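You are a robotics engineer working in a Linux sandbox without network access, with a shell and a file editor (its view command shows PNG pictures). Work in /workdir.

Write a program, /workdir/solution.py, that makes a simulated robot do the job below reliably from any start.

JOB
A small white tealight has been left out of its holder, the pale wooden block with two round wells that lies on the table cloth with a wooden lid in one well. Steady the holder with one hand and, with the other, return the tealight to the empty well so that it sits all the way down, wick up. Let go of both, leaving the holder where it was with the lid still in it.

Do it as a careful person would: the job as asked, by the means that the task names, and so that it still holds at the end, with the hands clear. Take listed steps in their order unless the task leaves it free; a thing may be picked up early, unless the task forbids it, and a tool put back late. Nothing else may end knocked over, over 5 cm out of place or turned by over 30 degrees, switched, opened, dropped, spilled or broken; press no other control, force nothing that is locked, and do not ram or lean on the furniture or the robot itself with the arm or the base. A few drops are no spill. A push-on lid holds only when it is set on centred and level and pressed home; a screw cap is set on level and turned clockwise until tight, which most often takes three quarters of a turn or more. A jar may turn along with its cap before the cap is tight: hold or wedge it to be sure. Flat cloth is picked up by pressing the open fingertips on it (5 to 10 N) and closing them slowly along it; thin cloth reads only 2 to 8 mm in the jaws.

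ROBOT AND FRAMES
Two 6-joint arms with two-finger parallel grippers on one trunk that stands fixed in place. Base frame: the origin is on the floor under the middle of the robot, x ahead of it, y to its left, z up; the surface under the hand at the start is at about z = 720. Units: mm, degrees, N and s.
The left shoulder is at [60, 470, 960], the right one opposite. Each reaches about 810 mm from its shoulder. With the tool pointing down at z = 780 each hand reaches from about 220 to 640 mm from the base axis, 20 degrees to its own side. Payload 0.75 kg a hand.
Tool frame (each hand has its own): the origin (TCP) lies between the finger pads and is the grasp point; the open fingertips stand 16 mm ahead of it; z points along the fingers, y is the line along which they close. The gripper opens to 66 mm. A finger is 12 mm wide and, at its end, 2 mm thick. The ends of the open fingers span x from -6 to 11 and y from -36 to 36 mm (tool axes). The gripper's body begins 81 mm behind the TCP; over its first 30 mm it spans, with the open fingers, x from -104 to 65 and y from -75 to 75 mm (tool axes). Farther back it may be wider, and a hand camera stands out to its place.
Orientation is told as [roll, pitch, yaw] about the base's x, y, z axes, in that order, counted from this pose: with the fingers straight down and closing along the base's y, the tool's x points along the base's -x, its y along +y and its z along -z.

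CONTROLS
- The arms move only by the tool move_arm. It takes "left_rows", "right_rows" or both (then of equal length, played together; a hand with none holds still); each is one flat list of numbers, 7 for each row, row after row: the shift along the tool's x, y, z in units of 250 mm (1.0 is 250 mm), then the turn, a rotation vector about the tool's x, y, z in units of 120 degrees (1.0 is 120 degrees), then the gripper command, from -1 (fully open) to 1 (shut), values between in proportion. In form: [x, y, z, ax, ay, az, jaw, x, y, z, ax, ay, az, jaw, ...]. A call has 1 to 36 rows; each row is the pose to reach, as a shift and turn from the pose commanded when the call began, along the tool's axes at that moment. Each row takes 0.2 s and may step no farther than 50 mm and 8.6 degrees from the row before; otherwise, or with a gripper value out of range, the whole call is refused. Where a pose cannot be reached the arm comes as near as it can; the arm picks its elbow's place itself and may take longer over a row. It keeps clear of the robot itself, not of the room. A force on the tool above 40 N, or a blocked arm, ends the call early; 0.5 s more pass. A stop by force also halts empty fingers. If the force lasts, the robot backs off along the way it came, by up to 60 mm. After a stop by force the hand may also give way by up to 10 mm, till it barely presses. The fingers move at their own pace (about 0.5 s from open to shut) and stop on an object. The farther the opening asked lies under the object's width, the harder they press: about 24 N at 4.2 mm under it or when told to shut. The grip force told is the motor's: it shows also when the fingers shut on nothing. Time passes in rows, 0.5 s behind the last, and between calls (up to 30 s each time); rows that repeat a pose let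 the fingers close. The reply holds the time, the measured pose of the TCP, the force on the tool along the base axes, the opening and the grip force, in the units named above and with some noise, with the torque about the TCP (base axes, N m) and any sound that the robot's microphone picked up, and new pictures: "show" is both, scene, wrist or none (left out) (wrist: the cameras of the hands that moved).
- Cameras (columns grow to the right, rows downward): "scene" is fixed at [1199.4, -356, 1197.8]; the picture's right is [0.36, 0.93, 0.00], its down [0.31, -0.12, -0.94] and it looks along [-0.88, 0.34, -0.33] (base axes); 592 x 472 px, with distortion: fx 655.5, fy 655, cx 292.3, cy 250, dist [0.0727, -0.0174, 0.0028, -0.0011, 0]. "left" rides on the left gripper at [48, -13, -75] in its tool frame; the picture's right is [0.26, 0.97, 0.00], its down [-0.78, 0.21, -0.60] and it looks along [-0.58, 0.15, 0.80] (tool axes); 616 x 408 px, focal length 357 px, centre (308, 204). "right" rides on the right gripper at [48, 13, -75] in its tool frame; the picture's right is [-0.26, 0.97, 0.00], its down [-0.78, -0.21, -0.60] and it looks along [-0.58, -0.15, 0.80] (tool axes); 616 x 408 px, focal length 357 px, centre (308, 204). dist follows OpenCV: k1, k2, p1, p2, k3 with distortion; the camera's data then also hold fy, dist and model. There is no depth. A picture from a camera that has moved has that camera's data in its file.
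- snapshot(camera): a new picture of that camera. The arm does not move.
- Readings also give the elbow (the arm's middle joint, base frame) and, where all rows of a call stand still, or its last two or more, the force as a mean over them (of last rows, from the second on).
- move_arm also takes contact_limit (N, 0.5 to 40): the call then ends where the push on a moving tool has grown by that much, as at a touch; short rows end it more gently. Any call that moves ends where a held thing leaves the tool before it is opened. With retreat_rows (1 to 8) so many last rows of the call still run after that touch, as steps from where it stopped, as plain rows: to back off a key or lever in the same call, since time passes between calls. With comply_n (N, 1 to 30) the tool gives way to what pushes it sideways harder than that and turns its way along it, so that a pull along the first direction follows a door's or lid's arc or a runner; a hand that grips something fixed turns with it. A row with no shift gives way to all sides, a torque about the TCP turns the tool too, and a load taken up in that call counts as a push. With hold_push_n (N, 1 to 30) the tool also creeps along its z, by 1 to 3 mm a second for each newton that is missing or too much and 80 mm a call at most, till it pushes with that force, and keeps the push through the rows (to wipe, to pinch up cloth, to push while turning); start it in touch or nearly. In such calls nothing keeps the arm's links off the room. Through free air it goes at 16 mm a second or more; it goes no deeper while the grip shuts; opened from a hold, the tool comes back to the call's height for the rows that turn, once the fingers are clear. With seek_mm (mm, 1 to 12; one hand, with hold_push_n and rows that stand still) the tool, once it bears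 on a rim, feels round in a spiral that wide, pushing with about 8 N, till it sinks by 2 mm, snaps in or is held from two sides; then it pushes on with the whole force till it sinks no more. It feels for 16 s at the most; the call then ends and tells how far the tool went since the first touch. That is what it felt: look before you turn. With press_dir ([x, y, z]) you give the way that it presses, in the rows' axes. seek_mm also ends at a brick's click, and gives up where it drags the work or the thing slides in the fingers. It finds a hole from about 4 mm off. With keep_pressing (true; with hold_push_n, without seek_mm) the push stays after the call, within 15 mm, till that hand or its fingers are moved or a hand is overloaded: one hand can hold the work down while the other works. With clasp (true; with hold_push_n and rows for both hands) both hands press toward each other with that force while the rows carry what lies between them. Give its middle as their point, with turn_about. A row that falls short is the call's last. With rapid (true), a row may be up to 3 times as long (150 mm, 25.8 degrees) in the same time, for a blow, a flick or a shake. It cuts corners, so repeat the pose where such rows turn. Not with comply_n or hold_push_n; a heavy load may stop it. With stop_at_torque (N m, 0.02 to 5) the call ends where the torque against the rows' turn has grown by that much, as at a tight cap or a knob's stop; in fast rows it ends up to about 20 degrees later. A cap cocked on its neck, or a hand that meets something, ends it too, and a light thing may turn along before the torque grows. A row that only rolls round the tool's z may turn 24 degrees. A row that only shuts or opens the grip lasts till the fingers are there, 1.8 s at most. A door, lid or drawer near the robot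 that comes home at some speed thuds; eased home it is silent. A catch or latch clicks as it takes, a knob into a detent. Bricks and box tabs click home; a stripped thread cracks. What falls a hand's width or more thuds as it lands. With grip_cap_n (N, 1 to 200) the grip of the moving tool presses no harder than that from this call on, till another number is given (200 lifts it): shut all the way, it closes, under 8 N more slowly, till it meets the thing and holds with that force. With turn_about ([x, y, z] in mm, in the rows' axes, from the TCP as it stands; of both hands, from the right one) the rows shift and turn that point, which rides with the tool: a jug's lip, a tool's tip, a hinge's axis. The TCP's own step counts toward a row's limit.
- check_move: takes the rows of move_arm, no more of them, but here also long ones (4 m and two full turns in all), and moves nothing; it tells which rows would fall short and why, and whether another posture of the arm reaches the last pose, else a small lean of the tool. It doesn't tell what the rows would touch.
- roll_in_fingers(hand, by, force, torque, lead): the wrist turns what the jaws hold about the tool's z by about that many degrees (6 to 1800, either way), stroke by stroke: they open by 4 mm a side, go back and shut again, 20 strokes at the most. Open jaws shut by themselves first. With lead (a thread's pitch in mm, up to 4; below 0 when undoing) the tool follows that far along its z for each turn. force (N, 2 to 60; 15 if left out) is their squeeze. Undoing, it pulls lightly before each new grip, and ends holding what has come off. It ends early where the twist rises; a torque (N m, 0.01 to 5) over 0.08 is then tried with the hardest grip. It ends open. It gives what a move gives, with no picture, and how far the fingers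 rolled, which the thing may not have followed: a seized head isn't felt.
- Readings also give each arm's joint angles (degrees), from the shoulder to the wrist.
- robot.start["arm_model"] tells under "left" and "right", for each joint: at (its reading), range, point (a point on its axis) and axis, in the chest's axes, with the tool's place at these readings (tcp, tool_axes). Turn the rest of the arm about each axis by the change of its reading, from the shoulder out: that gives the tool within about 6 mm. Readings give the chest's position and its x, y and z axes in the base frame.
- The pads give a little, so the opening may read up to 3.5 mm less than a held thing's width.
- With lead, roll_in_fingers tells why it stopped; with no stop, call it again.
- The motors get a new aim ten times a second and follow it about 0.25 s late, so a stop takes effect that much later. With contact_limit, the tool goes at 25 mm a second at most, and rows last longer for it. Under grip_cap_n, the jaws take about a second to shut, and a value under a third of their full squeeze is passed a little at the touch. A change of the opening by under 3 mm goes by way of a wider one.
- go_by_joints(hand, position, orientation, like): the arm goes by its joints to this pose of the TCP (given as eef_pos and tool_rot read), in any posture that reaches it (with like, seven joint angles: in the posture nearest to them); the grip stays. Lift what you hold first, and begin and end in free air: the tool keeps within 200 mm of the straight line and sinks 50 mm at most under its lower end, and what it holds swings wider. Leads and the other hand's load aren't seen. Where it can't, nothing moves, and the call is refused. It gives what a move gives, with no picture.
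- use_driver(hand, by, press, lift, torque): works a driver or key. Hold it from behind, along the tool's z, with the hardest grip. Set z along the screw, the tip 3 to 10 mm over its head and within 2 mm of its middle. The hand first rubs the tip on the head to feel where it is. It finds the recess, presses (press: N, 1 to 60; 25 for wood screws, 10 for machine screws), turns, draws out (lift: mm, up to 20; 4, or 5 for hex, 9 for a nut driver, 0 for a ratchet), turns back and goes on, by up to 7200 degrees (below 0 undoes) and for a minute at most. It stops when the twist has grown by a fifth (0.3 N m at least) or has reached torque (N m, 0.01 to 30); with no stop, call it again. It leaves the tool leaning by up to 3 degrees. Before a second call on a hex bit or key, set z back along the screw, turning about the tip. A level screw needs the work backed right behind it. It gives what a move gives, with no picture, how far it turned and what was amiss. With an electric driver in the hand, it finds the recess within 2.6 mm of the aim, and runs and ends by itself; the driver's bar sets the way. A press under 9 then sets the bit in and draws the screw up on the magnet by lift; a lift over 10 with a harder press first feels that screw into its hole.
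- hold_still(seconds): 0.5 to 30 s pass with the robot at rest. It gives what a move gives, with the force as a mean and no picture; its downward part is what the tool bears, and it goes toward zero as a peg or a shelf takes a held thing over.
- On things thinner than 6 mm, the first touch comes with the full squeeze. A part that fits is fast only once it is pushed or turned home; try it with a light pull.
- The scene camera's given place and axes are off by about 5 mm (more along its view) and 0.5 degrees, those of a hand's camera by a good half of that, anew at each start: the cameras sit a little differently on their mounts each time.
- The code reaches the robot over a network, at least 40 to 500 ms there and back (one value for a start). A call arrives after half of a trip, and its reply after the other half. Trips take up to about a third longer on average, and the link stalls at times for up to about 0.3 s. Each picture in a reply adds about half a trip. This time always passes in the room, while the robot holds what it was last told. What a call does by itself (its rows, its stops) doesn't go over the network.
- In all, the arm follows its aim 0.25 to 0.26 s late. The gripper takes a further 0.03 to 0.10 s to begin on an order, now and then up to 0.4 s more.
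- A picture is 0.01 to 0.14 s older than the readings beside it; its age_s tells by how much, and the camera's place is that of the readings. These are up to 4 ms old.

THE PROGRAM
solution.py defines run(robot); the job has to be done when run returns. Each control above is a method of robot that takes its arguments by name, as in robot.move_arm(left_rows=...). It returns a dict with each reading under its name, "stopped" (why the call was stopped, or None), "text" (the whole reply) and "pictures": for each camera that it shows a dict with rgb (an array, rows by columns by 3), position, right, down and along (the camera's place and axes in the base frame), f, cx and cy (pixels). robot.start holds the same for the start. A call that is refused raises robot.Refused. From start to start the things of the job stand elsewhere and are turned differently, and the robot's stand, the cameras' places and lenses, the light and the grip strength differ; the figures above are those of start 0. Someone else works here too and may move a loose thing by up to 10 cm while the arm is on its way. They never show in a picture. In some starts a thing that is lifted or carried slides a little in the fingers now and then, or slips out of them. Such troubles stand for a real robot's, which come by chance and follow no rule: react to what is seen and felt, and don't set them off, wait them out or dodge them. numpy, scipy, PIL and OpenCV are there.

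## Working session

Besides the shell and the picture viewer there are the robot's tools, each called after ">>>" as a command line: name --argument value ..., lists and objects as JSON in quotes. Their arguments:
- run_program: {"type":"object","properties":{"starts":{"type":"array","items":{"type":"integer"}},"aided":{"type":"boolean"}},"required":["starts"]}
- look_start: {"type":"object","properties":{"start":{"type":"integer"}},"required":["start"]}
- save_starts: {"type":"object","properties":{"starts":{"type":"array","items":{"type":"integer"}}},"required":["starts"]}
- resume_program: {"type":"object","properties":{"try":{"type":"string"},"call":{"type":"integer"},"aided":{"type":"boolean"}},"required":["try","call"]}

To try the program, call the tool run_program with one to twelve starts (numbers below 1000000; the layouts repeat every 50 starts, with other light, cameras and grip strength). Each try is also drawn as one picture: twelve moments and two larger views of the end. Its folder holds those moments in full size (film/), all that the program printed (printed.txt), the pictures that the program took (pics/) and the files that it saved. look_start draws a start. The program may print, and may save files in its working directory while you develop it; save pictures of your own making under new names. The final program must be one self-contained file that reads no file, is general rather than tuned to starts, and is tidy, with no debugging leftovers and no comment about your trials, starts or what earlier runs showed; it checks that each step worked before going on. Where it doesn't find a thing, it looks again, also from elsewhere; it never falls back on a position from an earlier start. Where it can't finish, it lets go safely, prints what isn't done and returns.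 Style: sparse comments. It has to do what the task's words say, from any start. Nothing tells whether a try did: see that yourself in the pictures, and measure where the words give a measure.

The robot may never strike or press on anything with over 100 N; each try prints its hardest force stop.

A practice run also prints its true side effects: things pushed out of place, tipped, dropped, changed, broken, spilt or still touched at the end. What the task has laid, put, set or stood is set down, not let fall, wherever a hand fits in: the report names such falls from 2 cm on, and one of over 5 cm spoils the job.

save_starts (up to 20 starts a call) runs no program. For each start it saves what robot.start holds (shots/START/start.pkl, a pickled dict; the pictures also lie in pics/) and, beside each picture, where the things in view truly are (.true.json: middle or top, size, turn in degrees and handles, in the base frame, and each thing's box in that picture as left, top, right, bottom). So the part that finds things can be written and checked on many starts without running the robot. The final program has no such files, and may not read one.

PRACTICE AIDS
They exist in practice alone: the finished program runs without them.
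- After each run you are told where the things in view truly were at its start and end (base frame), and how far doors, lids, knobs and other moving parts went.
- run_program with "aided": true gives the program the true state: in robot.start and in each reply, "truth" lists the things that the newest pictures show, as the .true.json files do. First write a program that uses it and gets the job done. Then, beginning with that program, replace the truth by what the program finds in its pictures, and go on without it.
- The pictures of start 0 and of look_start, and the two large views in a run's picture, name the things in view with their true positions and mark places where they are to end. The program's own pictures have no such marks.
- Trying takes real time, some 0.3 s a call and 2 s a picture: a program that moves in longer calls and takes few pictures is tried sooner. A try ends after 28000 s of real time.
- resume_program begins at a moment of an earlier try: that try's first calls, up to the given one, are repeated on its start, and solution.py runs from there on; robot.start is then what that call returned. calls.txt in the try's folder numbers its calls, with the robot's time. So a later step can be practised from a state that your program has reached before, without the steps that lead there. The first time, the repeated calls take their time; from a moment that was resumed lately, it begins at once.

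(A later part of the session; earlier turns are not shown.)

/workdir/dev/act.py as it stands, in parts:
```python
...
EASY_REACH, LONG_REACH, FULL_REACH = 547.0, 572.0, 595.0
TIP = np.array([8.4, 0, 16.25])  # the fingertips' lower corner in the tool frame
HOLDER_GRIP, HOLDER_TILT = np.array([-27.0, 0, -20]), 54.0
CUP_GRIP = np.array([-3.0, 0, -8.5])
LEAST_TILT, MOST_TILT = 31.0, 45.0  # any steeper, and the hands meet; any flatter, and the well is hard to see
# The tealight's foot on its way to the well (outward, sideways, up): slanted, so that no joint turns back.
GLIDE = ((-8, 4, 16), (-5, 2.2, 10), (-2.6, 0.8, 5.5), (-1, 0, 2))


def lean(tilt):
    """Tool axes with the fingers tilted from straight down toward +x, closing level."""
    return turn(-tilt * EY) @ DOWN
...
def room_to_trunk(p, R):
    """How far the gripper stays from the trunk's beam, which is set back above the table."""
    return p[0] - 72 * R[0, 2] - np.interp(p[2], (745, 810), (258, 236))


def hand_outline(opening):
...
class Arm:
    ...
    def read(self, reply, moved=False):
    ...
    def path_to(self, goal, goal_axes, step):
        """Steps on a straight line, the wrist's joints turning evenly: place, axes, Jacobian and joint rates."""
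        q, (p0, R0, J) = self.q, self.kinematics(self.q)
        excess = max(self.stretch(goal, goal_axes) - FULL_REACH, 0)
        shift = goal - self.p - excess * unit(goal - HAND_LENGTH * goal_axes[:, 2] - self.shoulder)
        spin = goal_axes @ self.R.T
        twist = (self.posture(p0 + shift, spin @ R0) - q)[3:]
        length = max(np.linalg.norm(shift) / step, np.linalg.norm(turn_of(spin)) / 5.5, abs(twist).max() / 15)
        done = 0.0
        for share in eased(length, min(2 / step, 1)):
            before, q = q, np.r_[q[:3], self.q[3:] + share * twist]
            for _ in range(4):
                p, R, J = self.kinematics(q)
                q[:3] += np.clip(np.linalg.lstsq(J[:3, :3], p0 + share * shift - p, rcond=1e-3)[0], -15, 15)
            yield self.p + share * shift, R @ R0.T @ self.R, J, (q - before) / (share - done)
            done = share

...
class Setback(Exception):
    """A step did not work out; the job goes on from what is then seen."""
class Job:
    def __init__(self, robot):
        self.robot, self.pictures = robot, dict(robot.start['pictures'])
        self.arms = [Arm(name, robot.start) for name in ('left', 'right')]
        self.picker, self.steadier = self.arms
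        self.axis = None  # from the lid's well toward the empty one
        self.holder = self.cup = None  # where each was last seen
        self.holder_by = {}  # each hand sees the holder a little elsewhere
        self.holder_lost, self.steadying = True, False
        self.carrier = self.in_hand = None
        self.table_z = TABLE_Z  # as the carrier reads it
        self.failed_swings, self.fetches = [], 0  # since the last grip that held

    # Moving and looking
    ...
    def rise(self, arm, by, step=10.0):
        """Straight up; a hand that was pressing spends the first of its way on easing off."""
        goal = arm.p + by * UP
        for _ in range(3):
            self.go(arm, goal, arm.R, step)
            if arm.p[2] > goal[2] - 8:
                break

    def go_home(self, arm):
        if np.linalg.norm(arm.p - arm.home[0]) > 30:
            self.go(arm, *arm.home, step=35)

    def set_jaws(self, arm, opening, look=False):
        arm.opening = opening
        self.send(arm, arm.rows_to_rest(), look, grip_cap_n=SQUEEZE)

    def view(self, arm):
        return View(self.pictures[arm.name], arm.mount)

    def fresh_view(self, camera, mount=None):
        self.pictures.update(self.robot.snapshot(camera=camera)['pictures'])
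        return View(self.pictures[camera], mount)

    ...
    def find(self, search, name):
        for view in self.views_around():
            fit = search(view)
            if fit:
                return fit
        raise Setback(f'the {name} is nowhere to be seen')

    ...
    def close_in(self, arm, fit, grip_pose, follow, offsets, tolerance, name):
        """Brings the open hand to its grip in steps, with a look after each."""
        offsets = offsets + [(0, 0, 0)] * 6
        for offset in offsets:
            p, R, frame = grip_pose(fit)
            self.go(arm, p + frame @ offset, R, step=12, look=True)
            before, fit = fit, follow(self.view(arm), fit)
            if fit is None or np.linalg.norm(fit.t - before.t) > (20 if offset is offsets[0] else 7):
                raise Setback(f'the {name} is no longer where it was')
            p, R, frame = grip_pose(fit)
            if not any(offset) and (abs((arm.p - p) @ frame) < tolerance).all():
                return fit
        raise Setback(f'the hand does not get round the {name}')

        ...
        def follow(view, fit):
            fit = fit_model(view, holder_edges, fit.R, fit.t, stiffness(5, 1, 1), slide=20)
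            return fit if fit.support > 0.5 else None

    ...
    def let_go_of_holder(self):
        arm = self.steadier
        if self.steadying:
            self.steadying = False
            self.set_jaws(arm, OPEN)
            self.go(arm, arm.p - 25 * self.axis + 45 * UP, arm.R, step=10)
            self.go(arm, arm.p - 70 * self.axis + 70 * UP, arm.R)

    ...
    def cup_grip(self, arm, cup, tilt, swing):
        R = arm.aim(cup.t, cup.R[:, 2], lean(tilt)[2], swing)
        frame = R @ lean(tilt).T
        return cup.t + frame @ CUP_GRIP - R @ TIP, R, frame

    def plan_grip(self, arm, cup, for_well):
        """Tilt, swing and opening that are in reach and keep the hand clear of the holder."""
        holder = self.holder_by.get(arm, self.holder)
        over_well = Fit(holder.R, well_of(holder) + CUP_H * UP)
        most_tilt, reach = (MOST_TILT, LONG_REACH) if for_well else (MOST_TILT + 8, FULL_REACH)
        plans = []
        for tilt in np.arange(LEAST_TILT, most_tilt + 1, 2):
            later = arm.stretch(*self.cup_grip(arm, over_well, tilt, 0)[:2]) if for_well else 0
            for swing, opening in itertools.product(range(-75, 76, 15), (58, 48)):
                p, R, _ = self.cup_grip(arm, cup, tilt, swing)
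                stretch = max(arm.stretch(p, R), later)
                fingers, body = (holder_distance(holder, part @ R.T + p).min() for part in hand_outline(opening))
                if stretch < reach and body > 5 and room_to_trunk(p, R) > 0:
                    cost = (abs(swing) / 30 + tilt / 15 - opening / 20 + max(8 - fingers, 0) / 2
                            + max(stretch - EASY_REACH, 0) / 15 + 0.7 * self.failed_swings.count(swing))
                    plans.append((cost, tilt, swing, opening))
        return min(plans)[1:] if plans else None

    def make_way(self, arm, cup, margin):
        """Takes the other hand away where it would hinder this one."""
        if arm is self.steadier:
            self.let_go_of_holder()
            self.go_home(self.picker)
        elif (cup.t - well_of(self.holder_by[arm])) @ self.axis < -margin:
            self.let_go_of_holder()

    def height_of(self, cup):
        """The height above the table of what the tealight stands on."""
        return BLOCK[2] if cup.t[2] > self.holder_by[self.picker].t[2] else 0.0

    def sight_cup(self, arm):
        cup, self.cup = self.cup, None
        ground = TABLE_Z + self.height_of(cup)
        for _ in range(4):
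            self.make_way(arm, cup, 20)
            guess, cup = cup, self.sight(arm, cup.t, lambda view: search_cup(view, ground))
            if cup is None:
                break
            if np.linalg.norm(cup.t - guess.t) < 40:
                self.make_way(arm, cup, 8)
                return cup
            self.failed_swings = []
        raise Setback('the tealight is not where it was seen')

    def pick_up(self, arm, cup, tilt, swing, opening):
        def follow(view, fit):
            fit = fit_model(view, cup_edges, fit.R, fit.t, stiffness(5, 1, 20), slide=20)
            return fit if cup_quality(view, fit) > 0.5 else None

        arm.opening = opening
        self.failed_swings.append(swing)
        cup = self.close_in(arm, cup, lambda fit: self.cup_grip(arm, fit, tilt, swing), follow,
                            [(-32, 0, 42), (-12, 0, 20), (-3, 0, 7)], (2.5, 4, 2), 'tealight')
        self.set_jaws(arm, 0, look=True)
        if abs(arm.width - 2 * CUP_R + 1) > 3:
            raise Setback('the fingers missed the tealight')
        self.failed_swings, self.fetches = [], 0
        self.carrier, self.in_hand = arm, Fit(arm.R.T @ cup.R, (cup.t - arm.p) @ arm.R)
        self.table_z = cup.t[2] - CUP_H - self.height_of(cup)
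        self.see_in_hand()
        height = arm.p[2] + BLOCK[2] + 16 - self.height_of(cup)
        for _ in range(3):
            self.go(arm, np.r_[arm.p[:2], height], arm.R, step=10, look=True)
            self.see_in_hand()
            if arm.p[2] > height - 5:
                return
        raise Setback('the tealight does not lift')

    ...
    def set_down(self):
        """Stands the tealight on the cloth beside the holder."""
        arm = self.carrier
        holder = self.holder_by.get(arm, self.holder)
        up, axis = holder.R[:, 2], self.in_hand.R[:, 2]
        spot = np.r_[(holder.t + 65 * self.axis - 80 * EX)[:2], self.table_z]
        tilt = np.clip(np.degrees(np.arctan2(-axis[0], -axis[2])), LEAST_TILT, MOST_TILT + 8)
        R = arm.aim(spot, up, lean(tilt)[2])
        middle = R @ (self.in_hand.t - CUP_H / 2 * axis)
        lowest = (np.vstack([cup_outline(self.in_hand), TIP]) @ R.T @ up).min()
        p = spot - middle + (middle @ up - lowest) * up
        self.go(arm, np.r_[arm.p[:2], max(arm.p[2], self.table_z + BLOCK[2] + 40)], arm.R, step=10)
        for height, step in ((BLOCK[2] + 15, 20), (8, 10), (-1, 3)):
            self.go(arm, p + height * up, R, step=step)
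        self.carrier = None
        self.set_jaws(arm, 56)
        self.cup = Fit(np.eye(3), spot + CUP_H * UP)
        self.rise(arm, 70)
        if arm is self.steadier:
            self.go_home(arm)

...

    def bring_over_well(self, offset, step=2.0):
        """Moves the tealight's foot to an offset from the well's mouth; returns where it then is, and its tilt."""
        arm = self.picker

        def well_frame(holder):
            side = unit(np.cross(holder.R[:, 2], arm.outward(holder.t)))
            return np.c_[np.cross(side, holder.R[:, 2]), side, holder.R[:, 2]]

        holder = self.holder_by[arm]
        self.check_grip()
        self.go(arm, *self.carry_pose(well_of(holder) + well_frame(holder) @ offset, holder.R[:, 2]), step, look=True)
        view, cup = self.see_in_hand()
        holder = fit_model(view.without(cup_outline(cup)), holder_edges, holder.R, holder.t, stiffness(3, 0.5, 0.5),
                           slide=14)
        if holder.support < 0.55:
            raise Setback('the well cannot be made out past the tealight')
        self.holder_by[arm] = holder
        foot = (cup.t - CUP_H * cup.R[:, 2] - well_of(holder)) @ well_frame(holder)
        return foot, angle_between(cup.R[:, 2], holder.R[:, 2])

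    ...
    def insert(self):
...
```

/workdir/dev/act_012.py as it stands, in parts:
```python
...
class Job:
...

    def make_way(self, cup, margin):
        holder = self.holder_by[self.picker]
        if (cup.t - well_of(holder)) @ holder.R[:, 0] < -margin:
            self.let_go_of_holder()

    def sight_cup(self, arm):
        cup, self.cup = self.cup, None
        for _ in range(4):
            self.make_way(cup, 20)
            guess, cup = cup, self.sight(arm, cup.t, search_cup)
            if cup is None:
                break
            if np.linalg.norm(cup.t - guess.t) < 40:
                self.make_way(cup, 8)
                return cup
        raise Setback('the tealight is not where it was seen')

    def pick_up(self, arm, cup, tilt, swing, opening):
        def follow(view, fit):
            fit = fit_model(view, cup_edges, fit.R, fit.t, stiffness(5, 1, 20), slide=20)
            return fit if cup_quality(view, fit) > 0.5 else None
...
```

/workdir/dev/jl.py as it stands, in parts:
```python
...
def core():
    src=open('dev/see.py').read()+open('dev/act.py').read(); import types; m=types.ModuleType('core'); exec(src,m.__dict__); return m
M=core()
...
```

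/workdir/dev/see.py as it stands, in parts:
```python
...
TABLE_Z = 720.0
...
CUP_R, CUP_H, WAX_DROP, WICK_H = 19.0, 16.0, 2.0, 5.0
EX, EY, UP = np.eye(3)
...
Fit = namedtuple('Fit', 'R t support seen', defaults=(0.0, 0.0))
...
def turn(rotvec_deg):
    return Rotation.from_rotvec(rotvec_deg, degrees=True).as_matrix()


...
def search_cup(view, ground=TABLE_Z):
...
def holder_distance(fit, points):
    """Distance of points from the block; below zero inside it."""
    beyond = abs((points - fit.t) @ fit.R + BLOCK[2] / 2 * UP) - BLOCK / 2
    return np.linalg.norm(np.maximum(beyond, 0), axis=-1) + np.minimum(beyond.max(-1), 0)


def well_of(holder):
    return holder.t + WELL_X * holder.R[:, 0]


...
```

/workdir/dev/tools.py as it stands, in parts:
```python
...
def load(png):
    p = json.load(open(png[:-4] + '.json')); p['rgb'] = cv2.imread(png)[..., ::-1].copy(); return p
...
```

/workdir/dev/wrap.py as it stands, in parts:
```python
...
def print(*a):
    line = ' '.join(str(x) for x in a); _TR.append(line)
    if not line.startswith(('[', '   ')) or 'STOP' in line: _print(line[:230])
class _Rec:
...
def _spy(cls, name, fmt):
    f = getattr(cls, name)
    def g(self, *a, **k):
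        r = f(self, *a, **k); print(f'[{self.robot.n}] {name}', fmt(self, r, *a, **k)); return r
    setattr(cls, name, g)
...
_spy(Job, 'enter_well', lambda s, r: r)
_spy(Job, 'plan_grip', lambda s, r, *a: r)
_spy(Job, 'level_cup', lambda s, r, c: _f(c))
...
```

View /workdir/runs/017_start151/film.png

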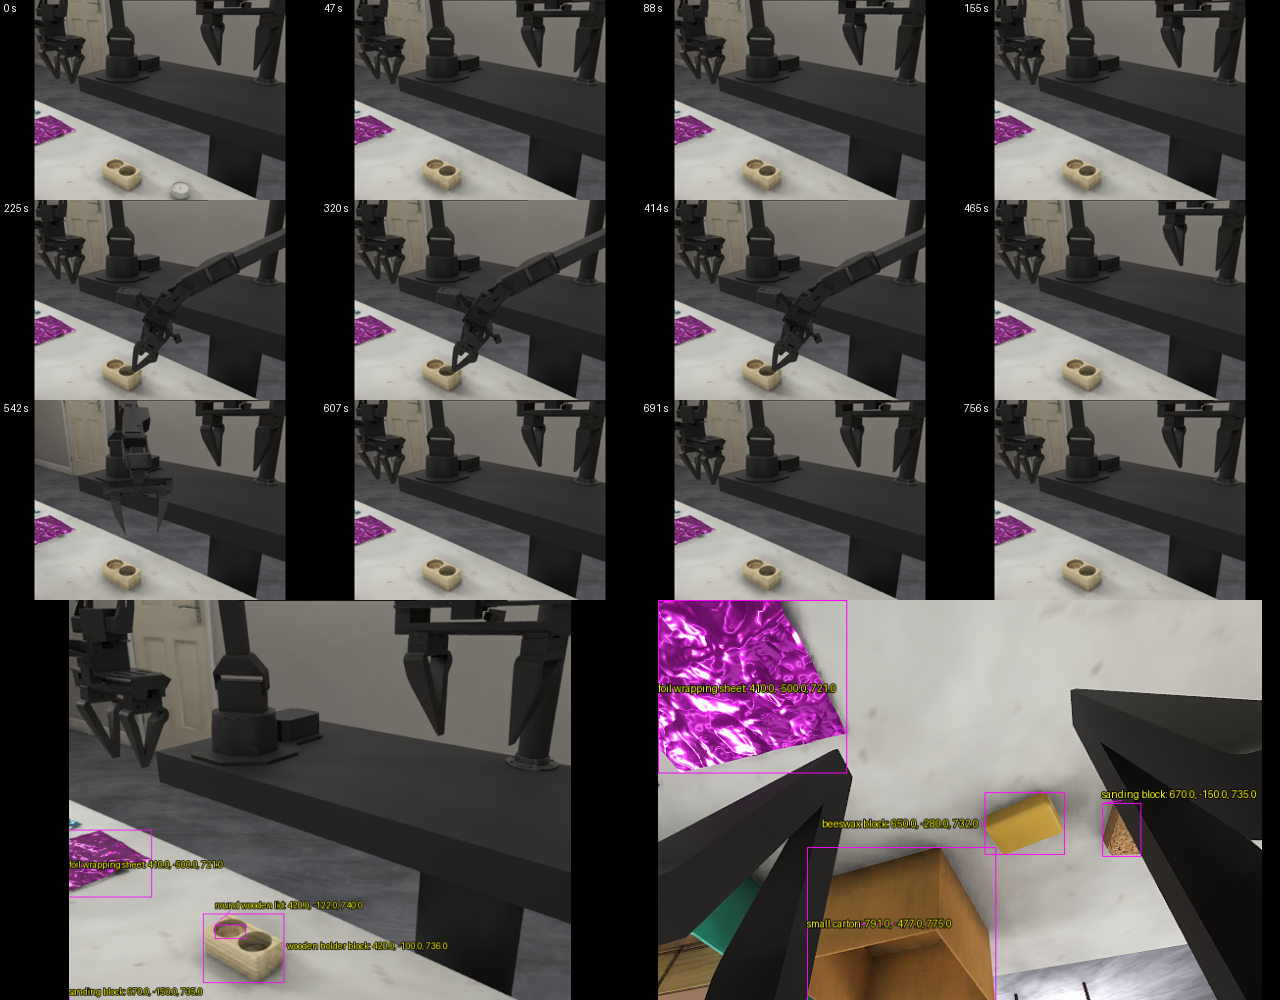

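```bash
cd /workdir; sed -n '/SPOT/,$p' runs/017_start154/trace.txt | cut -c1-160 | grep -v "see_in_hand" | head -130
```

```text
SPOT [472.4 -38.7 734. ] (np.float64(31.0), 45, 58)
      truth 19 [('woo', [420.0, -50.0, 736.0], 0), ('tea', [471.0, -41.0, 780.0], 1)]
[19] go left [469.1 -39.6 795.8] miss [ 2.5  0.2 -0.3] [ 0.2 -0.3  0.3] q5 60
      truth 20 [('woo', [420.0, -50.0, 736.0], 0), ('tea', [469.0, -44.0, 736.0], 1)]
[20] go left [469.1 -39.6 753.8] miss [ 0.7 -2.3 -2.4] [-0.1 -0.3 -0.2] q5 56
      truth 21 [('woo', [420.0, -50.0, 736.0], 0), ('tea', [470.0, -41.0, 729.0], 1)]
[21] go left [469.1 -39.6 743.8] miss [1.6 0.9 0.7] [-0.2 -0.1 -0. ] q5 55
      truth 22 [('woo', [418.0, -51.0, 736.0], 0), ('tea', [470.0, -41.0, 728.0], 0)]
[22] set_jaws left 48 -> 47.5
[23] go left [470.  -38.9 827.2] miss [-1.2  1.2 -1.6] [-0.1  0.   0. ] q5 62
[24] go left [373.5 188.1 980.1] miss [-1.5  0.9  1.9] [-0.4  0.2 -0.2] q5 80
SECOND at 28
[29] search_holder [411.4 -54.5 748. ] ax [-0.  -0.2] 0.97/1.00
[29] find holder [411.4 -54.5 748. ] ax [-0.  -0.2] 0.97/1.00
[30] go right [ 407.9 -170.   813.8] miss [-0.9  2.6 -2. ] [ 0.1  0.5 -0. ] q5 48
[30] search_holder [413.2 -52.5 740. ] ax [-1.3  2.5] 0.96/0.89
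[31] go right [ 411.1 -128.1  777.6] miss [-0.5 -0.6  1. ] [ 0.3 -0.   0.4] q5 43
[32] go right [ 411.9 -101.8  754.9] miss [ 1.4 -1.1 -1.9] [-0.5  0.1 -0.1] q5 41
[33] go right [412.1 -85.9 740.2] miss [-0.1 -1.  -0.8] [ 0.1 -0.2 -0.2] q5 40
[33] close_in [412.3 -50.2 743.4] ax [-1.6  2.3] 0.94/1.00
      truth 34 [('woo', [419.0, -50.0, 737.0], 0), ('tea', [470.0, -41.0, 728.0], 0)]
[34] set_jaws right 0 -> 44.4
[35] go left [372.1  28.9 817.5] miss [0.5 1.4 9.8] [-0.5 -0.7 -0.2] q5 18
[35] search_holder [421.8 -48.8 746.9] ax [-1.5 -1.5] 0.98/0.96
[36] go left [404.3  -1.8 793.5] miss [-1.5  0.8 -4.3] [ 0.5  0.2 -0. ] q5 22
[36] inspect_holder [421.1 -48.4 748. ] ax [-1.5 -1.7] 0.96/0.87
   seated False [-0.2  0.4 -5.1] 0.07 [20.2 37.8]
[36] plan_grip (np.float64(31.0), 30, 58)
[37] go left [425.7  15.1 810.6] miss [0.7 0.9 2.9] [-0.2  0.1  0. ] q5 24
      truth 38 [('woo', [419.0, -50.0, 736.0], 0), ('tea', [470.0, -41.0, 728.0], 0)]
[38] set_jaws right 66.0 -> 66.0
[39] go right [ 411.3 -110.4  785.8] miss [-1.3 -0.  -1.1] [-0.   0.1  0.2] q5 42
[40] go right [ 409.  -180.3  857.4] miss [0.5 0.9 1.9] [0.4 0.3 0.2] q5 48
[40] sight_cup [471.8 -38.4 731.8] ax [-0.6 -0.9] 0.78/1.00
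[40] plan_grip (np.float64(31.0), 30, 58)
[41] go left [437.9 -25.2 783.4] miss [ 0.9  1.2 -4.6] [ 0.5 -0.1  0.3] q5 40
      truth 42 [('woo', [426.0, -51.0, 741.0], 12), ('tea', [470.0, -41.0, 728.0], 0)]
[42] go left [457.2 -32.1 763.9] miss [ 2.2 -1.4  4.9] [-0.6 -0.2 -0.2] q5 40
Looking again: the tealight is no longer where it was
[43] set_jaws left 58 -> 57.6
      truth 44 [('woo', [424.0, -52.0, 736.0], 0), ('tea', [470.0, -41.0, 728.0], 0)]
[44] go left [459.1 -33.7 820. ] miss [ 0.6 -1.  -0.4] [0.  0.2 0. ] q5 45
[45] go left [403.6  -1.3 794.7] miss [-1.2  0.1 -1.3] [-0.2 -0.1  0. ] q5 21
[45] inspect_holder [425.5 -50.3 747.7] ax [-1.1 -1.5] 0.99/0.93
   seated False [-0.3  0.2  5.4] 0.15 [ 7.5 42.5]
[45] plan_grip (np.float64(31.0), 0, 48)
[46] go left [427.7  16.  806.8] miss [-0.2 -0.3  0.2] [ 0.   0.3 -0.4] q5 24
[46] sight_cup [472.1 -39.  731.3] ax [-0.9 -0.7] 0.74/1.00
[46] plan_grip (np.float64(31.0), 0, 48)
[47] go left [449.5 -10.7 783.1] miss [-0.5  1.8 -2.7] [0.6 0.2 0.4] q5 27
      truth 48 [('woo', [428.0, -57.0, 736.0], 0), ('tea', [470.0, -41.0, 728.0], 0)]
[48] go left [462.  -26.1 762.1] miss [ 1.6 -1.3  5.2] [-0.5 -0.4  0.1] q5 28
      truth 49 [('woo', [442.0, -63.0, 745.0], 29), ('tea', [482.0, -42.0, 728.0], 0)]
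[49] go left [467.7 -32.5 749.4] miss [14.4 -0.9 15.8] [-1.8 -1.3  1. ] q5 27
Looking again: the tealight is no longer where it was
      truth 50 [('woo', [439.0, -68.0, 746.0], 34), ('tea', [482.0, -42.0, 728.0], 0)]
[50] set_jaws left 56 -> 55.7
      truth 51 [('woo', [429.0, -68.0, 736.0], 0), ('tea', [482.0, -42.0, 728.0], 0)]
[51] go left [480.1 -33.4 820. ] miss [-11.   -0.9 -17.5] [ 1.9  1.4 -1.1] q5 34
[52] go left [480.1 -33.4 820. ] miss [-2.2 -0.1  0. ] [-0.1 -0.1 -0.1] q5 37
[53] go left [407.3  -3.3 794.3] miss [1.4 0.6 1.1] [-0.1 -0.3 -0.1] q5 22
[53] inspect_holder [430.3 -66.5 747.4] ax [-1.1 -1.5] 1.00/0.88
   seated False [-0.  -0.   5.6] 0.10 [ 7.8 41.9]
[53] plan_grip (np.float64(39.0), 45, 58)
[54] go left [428.1  15.4 806.3] miss [-1.8  1.  -0.7] [ 0.2  0.1 -0.1] q5 23
[54] sight_cup [484.5 -40.3 731.9] ax [-1.2 -0.9] 0.81/0.97
[54] plan_grip (np.float64(35.0), 15, 48)
[55] go left [453.6 -18.4 783.2] miss [ 2.   0.2 -0.4] [0.2 0.1 0.3] q5 26
      truth 56 [('woo', [430.0, -68.0, 736.0], 0), ('tea', [482.0, -42.0, 728.0], 0)]
[56] go left [470.7 -29.6 762.5] miss [ 1.7 -0.3  1.7] [-0.2  0.   0.2] q5 26
      truth 57 [('woo', [430.0, -69.0, 736.0], 0), ('tea', [482.0, -42.0, 728.0], 0)]
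[57] go left [478.3 -35.4 750.2] miss [ 2.  -2.3  7. ] [-1.  -0.4  0.2] q5 27
      truth 58 [('woo', [434.0, -70.0, 741.0], 13), ('tea', [482.0, -42.0, 728.0], 0)]
[58] go left [480.9 -37.  743.4] miss [ 6.1 -1.6 12.7] [-1.1 -1.   0.4] q5 28
      truth 59 [('woo', [434.0, -70.0, 742.0], 15), ('tea', [482.0, -42.0, 728.0], 0)]
[59] go left [480.8 -36.8 743.5] miss [ 7.  -2.2 12.1] [-1.7 -0.5  0.8] q5 27
      truth 60 [('woo', [433.0, -71.0, 742.0], 16), ('tea', [482.0, -42.0, 728.0], 0)]
[60] go left [480.9 -36.6 743.2] miss [ 5.9 -2.6 11.9] [-1.5 -0.8  0.6] q5 27
      truth 61 [('woo', [432.0, -71.0, 742.0], 18), ('tea', [482.0, -42.0, 728.0], 0)]
[61] go left [480.8 -36.5 743.3] miss [ 5.9 -3.  11.8] [-1.2 -0.8  0.6] q5 27
   STOP 62 stopped in row 3 (left hand): the force on the tool passed its limit at 40 N (the readings are from after the stop); the commanded pose is now the me
      truth 62 [('woo', [431.0, -70.0, 742.0], 16), ('tea', [482.0, -42.0, 728.0], 0)]
Looking again: the left hand was stopped: stopped in row 3 (left hand): the force on the tool passed its limit at 40 N (the readings are from after the stop); t
      truth 63 [('woo', [426.0, -70.0, 736.0], 0), ('tea', [482.0, -42.0, 728.0], 0)]
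[63] set_jaws left 56 -> 55.9
[64] go left [487.3 -38.9 820. ] miss [-1.8 -0.1 -3.8] [ 0.4  0.4 -0. ] q5 33
[65] go left [414.  -19.4 794.1] miss [ 0.9 -0.6  1.9] [-0.2 -0.4  0.1] q5 25
[65] inspect_holder [428.2 -68.2 747.3] ax [-1.1 -1.5] 1.00/0.82
   seated False [-0.1  0.1 -4.7] 0.09 [14.2 38.1]
[65] plan_grip (np.float64(45.0), -30, 48)
[66] go left [439.7  13.6 806.9] miss [-0.9  1.1 -0.8] [ 0.2  0.1 -0.4] q5 25
[66] sight_cup [484.3 -40.3 731.8] ax [-1.4 -1. ] 0.90/0.93
[66] plan_grip (np.float64(45.0), -30, 48)
[67] go left [477.2  -1.  783.3] miss [-0.2 -0.6 -1.5] [-0.3  0.5  0.2] q5 32
[68] go left [478.8 -21.1 761.1] miss [ 1.1  1.  -0.3] [ 0.4 -0.4 -0. ] q5 31
      truth 69 [('woo', [422.0, -75.0, 736.0], 0), ('tea', [482.0, -42.0, 728.0], 0)]
[69] go left [480.6 -29.9 748.4] miss [ 0.6 -0.9 -0.9] [-0.1 -0.2 -0. ] q5 31
      truth 70 [('woo', [421.0, -76.0, 736.0], 0), ('tea', [482.0, -42.0, 728.0], 0)]
[70] go left [481.2 -33.2 741.5] miss [-0.5 -0.2  0.5] [-0.  -0.1 -0. ] q5 31
[70] close_in [482.8 -41.3 732.6] ax [-1.  -0.9] 0.92/0.83
      truth 71 [('woo', [421.0, -76.0, 736.0], 0), ('tea', [483.0, -42.0, 728.0], 0)]
[71] set_jaws left 0 -> 36.5
      truth 72 [('woo', [421.0, -76.0, 736.0], 0), ('tea', [480.0, -40.0, 776.0], 0)]
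[72] go left [480.4 -33.3 791.6] miss [-3.1  0.9 -3. ] [ 0.5  0.3 -0.7] q5 34
      truth 73 [('woo', [421.0, -76.0, 736.0], 0), ('tea', [440.0, 37.0, 783.0], 1)]
[73] go left [430.8  45.4 791.4] miss [ 2.7 -1.9  5.6] [-1.  -0.4 -0.2] q5 -5
      truth 74 [('woo', [421.0, -76.0, 736.0], 0), ('tea', [440.0, 38.0, 783.0], 1)]
[74] go right [ 408.8 -162.7  814.1] miss [ 1.   0.2 -0.2] [0.1 0.1 0.1] q5 46
[74] search_holder [417.3 -78.3 741.6] ax [-1.5  2.5] 0.96/0.85
[75] go right [ 414.2 -153.9  779.1] miss [ 0.2 -0.5 -1.3] [-0.1 -0.2  0.1] q5 44
      truth 76 [('woo', [421.0, -76.0, 736.0], 0), ('tea', [440.0, 38.0, 784.0], 1)]
[76] go right [ 413.7 -127.2  755. ] miss [-0.2  0.1  1. ] [-0.3  0.1 -0. ] q5 42
[77] go right [ 414.6 -111.1  740.5] miss [-0.1 -0.2 -1.1] [-0.1  0.  -0.1] q5 42
[77] close_in [414.6 -75.5 743.5] ax [-1.5  2.3] 0.94/1.00
      truth 78 [('woo', [423.0, -76.0, 736.0], 0), ('tea', [440.0, 38.0, 785.0], 1)]
[78] set_jaws right 0 -> 44.4
      truth 79 [('woo', [423.0, -76.0, 736.0], 0), ('tea', [427.0, -37.0, 771.0], 1)]
[79] go left [422.4 -32.9 789.1] miss [ 0.1  2.7 -4.1] [ 0.4 -0.1  0.6] q5 4
[79] bring_over_well ((-8, 4, 16), 15) FOOT [-15.7  12.1  12.3] tilt 1.3 H [425.4 -77.2 746.7] ax [-1.  -0.9] 0.65/0.40
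      truth 80 [('woo', [423.0, -76.0, 736.0], 0), ('tea', [425.0, -52.0, 768.0], 0)]
[80] go left [420.4 -44.  782.3] miss [-0.  -0.9 -0. ] [ 0.2  0.2 -0.2] q5 5
[80] bring_over_well ((-5, 2.2, 10),) FOOT [-2.9  1.5  9.2] tilt 0.7 H [425.3 -76.1 747.4] ax [-1.2 -0.9] 0.74/0.38
      truth 81 [('woo', [423.0, -76.0, 736.0], 0), ('tea', [424.0, -53.0, 765.0], 1)]
[81] go left [420.  -45.5 778.6] miss [ 0.1 -0.5  0.6] [ 0.   0.2 -0.2] q5 4
[81] bring_over_well ((-2.6, 0.8, 5.5),) FOOT [-1.9  1.   5.9] tilt 1.0 H [424.7 -75.8 747.6] ax [-1.4 -0.9] 0.72/0.36
      truth 82 [('woo', [423.0, -76.0, 736.0], 0), ('tea', [425.0, -54.0, 762.0], 1)]
[82] go left [419.9 -47.2 775.2] miss [0.8 0.6 0.2] [-0.1 -0.2  0.1] q5 4
[82] bring_over_well ((-1, 0, 2),) FOOT [-0.4  1.8  1.7] tilt 1.2 H [424.  -75.4 748. ] ax [-1.3 -1.2] 0.75/0.33
      truth 83 [('woo', [422.0, -76.0, 736.0], 0), ('tea', [423.0, -55.0, 762.0], 1)]
[83] go left [418.7 -47.4 775.7] miss [-0.  -0.3 -0.2] [ 0.1 -0.1  0.3] q5 5
```

```bash
cd /workdir; cat > dev/t9.py <<'E'
import sys; sys.path.insert(0,'dev')
from jl import *
np.set_printoptions(precision=1,suppress=True,linewidth=200)
st,log=pickle.load(open('runs/017_start154/log.pkl','rb'))
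class R: start=st
st['pictures']={}
J=M.Job(R); J.axis=M.EY; A=J.picker
for h,c,(tilt,swing,op) in [((419,-50),(470,-41),(31,30,58)),((424,-52),(470,-41),(31,0,48)),((429,-68),(482,-42),(35,15,48)),((426,-70),(482,-42),(45,-30,48)),((470,-50),(419.5,-55.8),(31,30,58)),((420,0),(420,74),(31,-15,58)),((420,-100),(470,-34),(39,-30,58))]:
    H=M.Fit(M.turn(90*M.UP),np.array([*h,753.8])); cup=M.Fit(np.eye(3),np.array([*c,736.]))
    p,Rr,fr=J.cup_grip(A,cup,tilt,swing)
    print(h,c,[np.array([M.holder_distance(H,part@Rr.T+p+fr@o).min() for part in M.hand_outline(op)]) for o in [(-32,0,42),(-12,0,20),(-3,0,7),(0,0,0)]])
E
python3 dev/t9.py; python3 dev/pic.py runs/017_start154 41 42 48 57
```

```text
(419, -50) (470, -41) [array([15.7, 70.2]), array([-0.3, 41.1]), array([-4. , 25.7]), array([-5.3, 18.3])]
(424, -52) (470, -41) [array([15.7, 77.2]), array([-5.9, 47.5]), array([-9.2, 31.9]), array([-11.3,  25.1])]
(429, -68) (482, -42) [array([15.7, 72.8]), array([-0.7, 43.4]), array([-5.3, 28.5]), array([-7. , 22.6])]
(426, -70) (482, -42) [array([ 20.1, 109.8]), array([ 1.5, 85.5]), array([-1.3, 75.7]), array([-3. , 72.7])]
(470, -50) (419.5, -55.8) [array([ 44.1, 139.7]), array([ 21. , 113.5]), array([ 12.9, 101.6]), array([10.2, 97.5])]
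(420, 0) (420, 74) [array([ 46.4, 148.2]), array([ 21.6, 122. ]), array([ 12.7, 110.1]), array([  9.8, 105.9])]
(420, -100) (470, -34) [array([ 47.7, 147. ]), array([ 22.7, 122.5]), array([ 13.9, 111.9]), array([ 10.9, 108.6])]
```

View /tmp/a.png

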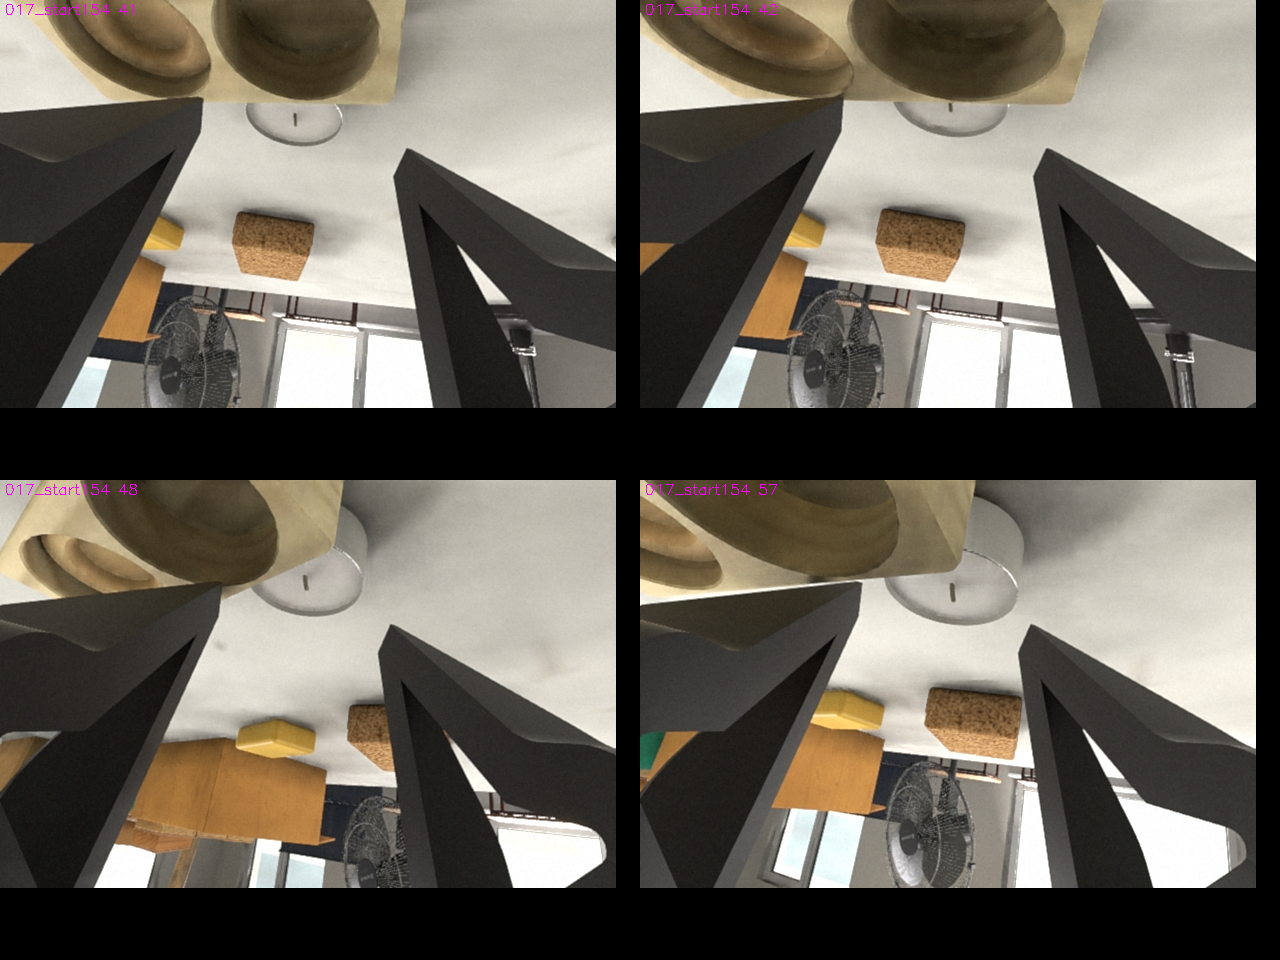

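```bash
cd /workdir; cp dev/act.py dev/act_017.py; python3 - <<'E'
s=open('dev/act.py').read()
def rep(a,b):
    global s
    assert s.count(a)==1,(s.count(a),a)
    s=s.replace(a,b)
a=s.index("    def plan_grip("); b=s.index("    def height_of(")
s=s[:a]+'''    def grips(self, arm, cup):
        """Every grip of this hand that is in reach, with what speaks against it."""
        holder = self.holder_by[self.picker]
        over_well = Fit(holder.R, well_of(holder) + CUP_H * UP)
        for tilt in (7, 15, 23, *range(31, 54, 2)):
            later = arm.stretch(*self.cup_grip(arm, over_well, tilt, 0)[:2])
            for swing in range(-75, 76, 15):
                p, R, frame = self.cup_grip(arm, cup, tilt, swing)
                stretch = arm.stretch(p, R)
                if stretch > FULL_REACH or room_to_trunk(p, R) < 0:
                    continue
                direct = arm is self.picker and LEAST_TILT <= tilt <= MOST_TILT and max(stretch, later) < LONG_REACH
                sight = holder_distance(holder, np.linspace(cup.t - 10 * frame[:, 0], p + R @ EYE, 20)).min()
                cost = (abs(swing) / 30 + abs(tilt - LEAST_TILT) / 15 + (0 if direct else 3.5) + max(-sight, 0) / 3
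                        + max(stretch - EASY_REACH, direct * later - EASY_REACH, 0) / 15
                        + sum(0.5 + 0.7 * (grip.swing == swing) for grip in self.failed_grips if grip.arm is arm))
                for opening in (58, 48):
                    fingers, body = (holder_distance(holder, part @ R.T + p).min() for part in hand_outline(opening))
                    tight = max(8 - fingers, 0) / 2 + 1.5 * max(2 - fingers, 0) + (58 - opening) / 20
                    if body > 5:
                        yield Grip(cost + tight, arm, direct, tilt, swing, opening)

    def plan_grip(self, cup):
        grips = [grip for arm in self.arms for grip in self.grips(arm, cup)]
        if not grips:
            raise Setback('the tealight is out of reach')
        return min(grips, key=lambda grip: grip.cost)

'''+s[b:]
a=s.index("    def sight_cup("); b=s.index("    def pick_up(")
s=s[:a]+'''    def make_way(self, cup, margin):
        """Lets go of the holder where that hand would hinder the other."""
        if (cup.t - well_of(self.holder_by[self.picker])) @ self.axis < -margin:
            self.let_go_of_holder()

    def sight_cup(self, arm):
        cup, self.cup = self.cup, None
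        ground = TABLE_Z + self.height_of(cup)
        for _ in range(4):
            self.make_way(cup, 20)
            guess, cup = cup, self.sight(arm, cup.t, lambda view: search_cup(view, ground))
            if cup is None:
                break
            if np.linalg.norm(cup.t - guess.t) < 40:
                self.cup = cup
                return cup
            self.failed_grips = []
        raise Setback('the tealight is not where it was seen')

'''+s[b:]
rep("    def pick_up(self, arm, cup, tilt, swing, opening):","    def pick_up(self, cup, grip):")
rep('''        arm.opening = opening
        self.failed_swings.append(swing)
        cup = self.close_in(arm, cup, lambda fit: self.cup_grip(arm, fit, tilt, swing), follow,''','''        arm, arm.opening = grip.arm, grip.opening
        cup = self.close_in(arm, cup, lambda fit: self.cup_grip(arm, fit, grip.tilt, grip.swing), follow,''')
rep("        arm, arm.opening = grip.arm, grip.opening\n","        arm = grip.arm\n        arm.opening = grip.opening\n")
rep("        self.failed_swings, self.fetches = [], 0\n        self.carrier,","        self.failed_grips = []\n        self.carrier,")
rep("        self.failed_swings, self.fetches = [], 0  # since the last grip that held\n","        self.failed_grips = []  # since the last one that held\n")
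a=s.index("        for _ in range(4):\n            if self.cup is None:"); b=s.index("    def bring_over_well(")
s=s[:a]+'''        for _ in range(3):
            self.cup = self.cup or self.find(search_cup, 'tealight')
            cup = self.sight_cup(self.picker)
            grip = self.plan_grip(cup)
            self.failed_grips.append(grip)
            self.make_way(cup, 8 if grip.direct else -np.inf)
            if grip.arm is self.steadier:
                self.go_home(self.picker)
                seen, cup = cup, self.sight_cup(grip.arm)
                if np.linalg.norm(cup.t - seen.t) > 40:
                    self.go_home(grip.arm)
                    continue
            self.pick_up(cup, grip)
            if grip.direct:
                return
            self.set_down()
        raise Setback('the tealight does not come within reach')

'''+s[b:]
rep("        tilt = np.clip(np.degrees(np.arctan2(-axis[0], -axis[2])), LEAST_TILT, MOST_TILT + 8)\n",
    "        tilt = np.clip(np.degrees(np.arctan2(-axis[0], -axis[2])), LEAST_TILT if self.steadying else 5, 53)\n")
rep("HOLDER_GRIP, HOLDER_TILT","EYE = np.array([48.0, 0, -75])\nHOLDER_GRIP, HOLDER_TILT")
rep("GLIDE = ((-8, 4, 16), (-5, 2.2, 10), (-2.6, 0.8, 5.5), (-1, 0, 2))\n","""GLIDE = ((-8, 4, 16), (-5, 2.2, 10), (-2.6, 0.8, 5.5), (-1, 0, 2))

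# A direct grip also serves for the well; any other only for moving the tealight to a handier place.
Grip = namedtuple('Grip', 'cost arm direct tilt swing opening')
""")
rep('''            before, fit = fit, follow(self.view(arm), fit)
''','''            if offset is not offsets[0] and np.linalg.norm(arm.p - p - frame @ offset) > 9:
                raise Setback(f'something hinders the hand on its way to the {name}')
            before, fit = fit, follow(self.view(arm), fit)
''')
open('dev/act.py','w').write(s)
w=open('dev/wrap.py').read()
w=w.replace("_spy(Job, 'plan_grip', lambda s, r, *a: r)","_spy(Job, 'plan_grip', lambda s, r, *a: (round(float(r.cost), 1), r.arm.name, bool(r.direct), r[3:]))")
open('dev/wrap.py','w').write(w)
E
cat > dev/t8.py <<'E'
import sys; sys.path.insert(0,'dev')
from jl import *
import time
st,log=pickle.load(open('runs/015_start19/log.pkl','rb'))
class R: start=st
st['pictures']={}
from multiprocessing import Pool
def cell(a):
    hx,hy,x,y=a
    J=M.Job(R); J.holder=H=J.holder_by[J.picker]=M.Fit(M.turn(90*M.UP),np.array([hx,hy,753.8])); J.axis=M.EY
    cup=M.Fit(np.eye(3),np.array([hx+x,hy+y,736.]))
    if M.holder_distance(J.holder,cup.t-8*M.UP)<19: return '       ####'
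    try: g=J.plan_grip(cup)
    except M.Setback: return '       ----'
    p,Rr,_=J.cup_grip(g.arm,cup,g.tilt,g.swing); f=M.holder_distance(H,M.hand_outline(g.opening)[0]@Rr.T+p).min()
    return f' {" " if g.direct else g.arm.name[0].upper()}{g.tilt:2.0f}{g.swing:+3d}{"n" if g.opening<50 else " "}'+(f'{f:+3.0f}' if f<4 else '   ')
t=time.time(); cell((420,-50,0,100)); print(time.time()-t)
Y=[110,85,67,50,30,10,-10,-30,-50]; X=[150,100,75,62,52,43,20,0,-20,-43,-52,-62,-75,-95]
with Pool(8) as P:
  for hx,hy in ((370,0),(420,-50),(470,-100)):
    print('holder',hx,hy,Y); out=P.map(cell,[(hx,hy,x,y) for x in X for y in Y])
    for i,x in enumerate(X): print(f'{x:4d}',''.join(out[i*len(Y):(i+1)*len(Y)]))
E
nproc; python3 dev/t8.py; python3 - <<'E'
import re,glob,numpy as np,ast
for f in sorted(glob.glob('/workdir/runs/01[0-7]_*/trace.txt')):
    last=None;gr=False
    for l in open(f):
        if 'set_jaws left 0' in l: break
        if 'truth' in l:
            o=dict((a,b) for a,b,c in ast.literal_eval(l[l.index('['):]))
            if 'woo' in o and 'tea' in o:
                if last is None: last=np.array(o['tea'])
                cur=np.array(o['tea']);h=np.array(o['woo'])
    if last is not None and 15<np.linalg.norm(cur[:2]-last[:2]) and cur[2]<730:
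        d=cur[:2]-h[:2]; print(f[14:27],'rel',d,'moved %.0f'%np.linalg.norm(cur-last),'gap %.0f'%(np.linalg.norm(np.maximum(abs(d)-[22.5,46],0))-19))
E
```

```text
2
0.20797395706176758
holder 370 0 [110, 85, 67, 50, 30, 10, -10, -30, -50]
 150   31 +0      31 +0      31 +0      31 +0      31 +0      31 +0      35 +0      41 +0      43 +0    
 100   31 +0      31 +0      31 +0      31 +0      31 +0      31 +0      31 +0      31 +0      35 +0    
  75   31 +0      31 +0      31 +0      31-30      31+30      31+30      31+30      31+30      31 +0    
  62   31 +0      31 +0      31 +0n     31-60      31+60      33-60n     31+45      35+45      31+15    
  52   31 +0      31 +0      31-30      31-60      31+60      45-75n    R15-45      31+45      31+15    
  43   31 +0      31 +0      31-30      31-60     L15+60     L 7+45  +3 R 7-45  +3  31+30  +2  31+15    
  20   31 +0      31 +0      31-30           ####       ####       ####       ####       ####       ####
   0   31 +0      31 +0      31-30           ####       ####       ####       ####       ####       ####
 -20   31 +0      31 +0      31 +0           ####       ####       ####       ####       ####       ####
 -43   31 +0      31 +0      31 +0      31 +0      31+30      31+45      31+45      31+45n     31+60    
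 -52   31 +0      31 +0      31 +0      31 +0      31+30      31+30      31+30      31+30      33+30    
 -62   31 +0      31 +0      31 +0      31 +0      37 +0      31 +0n     31 +0n     31 +0n     31 +0n   
 -75   31 +0      31 +0      31 +0      31 +0      31 +0      31 +0      31 +0      31 +0      31 +0    
 -95   31-15      31-15      31-15      31-15      31-15      31-15      31 +0      31 +0      31 +0    
holder 420 -50 [110, 85, 67, 50, 30, 10, -10, -30, -50]
 150   33 +0      37 +0      41 +0      45 +0      45 +0     R37 +0     R31 +0     R31 +0     R31 +0    
 100   31 +0      31 +0      31 +0      33 +0      37 +0      43 +0      45-15     R31 +0     R31 +0    
  75   31 +0      31 +0      31 +0      31-15n     39-30n     31 +0n +4 R31-30     R31-30     R31-30    
  62   31 +0      31 +0      31 +0n     31-30n     45-45n    R31-45     R31-45     R31-45     R31-45    
  52   31 +0      31 +0      31-30     R31-15     R23-30     R23-45     R15-45     R23-45     R23-45    
  43   31 +0      31 +0      31-30      35-60     R23-30     R 7-45     R 7-45     R 7-45     R31+75    
  20   31 +0      31 +0      31-30           ####       ####       ####       ####       ####       ####
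   0   31 +0      31 +0      31-30           ####       ####       ####       ####       ####       ####
 -20   31 +0      31 +0      31 +0           ####       ####       ####       ####       ####       ####
 -43   31 +0      31 +0      31 +0      31 +0      31+30      31+45      31+45      43+45      45+45    
 -52   31 +0      31 +0      31 +0      31 +0      31+30      31+30      31+30      31+30      37+30    
 -62   31 +0      31 +0      31 +0      31 +0      35 +0      31 +0n     31 +0n     31 +0n     31 +0n   
 -75   31 +0      31 +0      31 +0      31 +0      31 +0      31 +0      31 +0      31 +0      31 +0    
 -95   31 +0      31 +0      31 +0      31 +0      31 +0      31 +0      31 +0      31 +0      31 +0    
holder 470 -100 [110, 85, 67, 50, 30, 10, -10, -30, -50]
 150  L53 +0     R53 +0     R43 +0     R43 +0     R43 +0     R39 +0     R35 +0     R33 +0     R31 +0    
 100   43 +0      45 +0      45 +0     R33 +0     R31 +0     R31 +0     R31 +0     R31 +0     R31 +0    
  75   41 +0      43 +0      45 +0     R31 +0     R31-15     R31-30     R31-15     R31-15     R31-15    
  62   41 +0      41 +0      45 +0n    R31 +0     R31-30     R23-30     R23-30     R31-45     R31-45    
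  52   41 +0      41 +0      45-15n    R31 +0     R23-30     R15-30     R15-30     R23-45     R23-45    
  43   41 +0      41 +0      45-30     R23 +0     R15-30     R 7-45     R 7-45     R15-45     R31+75    
  20   41 +0      41 +0      43-30           ####       ####       ####       ####       ####       ####
   0   41 +0      41 +0      41-30           ####       ####       ####       ####       ####       ####
 -20   41 +0      41 +0      41 +0           ####       ####       ####       ####       ####       ####
 -43   41 +0      41 +0      41 +0      41 +0      41+30      45+30n    R31-30     R31-15     R31 +0    
 -52   41 +0      41 +0      41 +0      41 +0      41+15      41+15n     43+15n     45+15n    R31 +0    
 -62   41 +0      41 +0      41 +0      41 +0      41 +0      41 +0      41 +0      45 +0      45 +0    
 -75   41 +0      41 +0      41 +0      41 +0      41 +0      41 +0      41 +0      43 +0      45 +0    
 -95   41 +0      41 +0      41 +0      41 +0      41 +0      41 +0      41 +0      41 +0      45 +0    
010_start0/tr rel [-92.  56.] moved 54 gap 51
010_start1/tr rel [-108.   69.] moved 93 gap 70
012_start12/t rel [ 60. 175.] moved 96 gap 115
012_start6/tr rel [115. -13.] moved 76 gap 74
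012_start7/tr rel [ 82. 143.] moved 72 gap 95
014_start100/ rel [-71. 184.] moved 76 gap 127
014_start103/ rel [-94.  67.] moved 89 gap 56
014_start108/ rel [-48.  66.] moved 61 gap 13
014_start110/ rel [-42. 114.] moved 83 gap 52
014_start111/ rel [-79. 274.] moved 71 gap 216
015_start113/ rel [-85.  66.] moved 185 gap 47
015_start19/t rel [-72.  69.] moved 104 gap 36
015_start68/t rel [ 62. 253.] moved 73 gap 192
015_start69/t rel [ 19. 106.] moved 77 gap 41
017_start154/ rel [ 59. 134.] moved 90 gap 76
017_start158/ rel [ 11. 180.] moved 92 gap 115
017_start159/ rel [ 57. 130.] moved 53 gap 72
```

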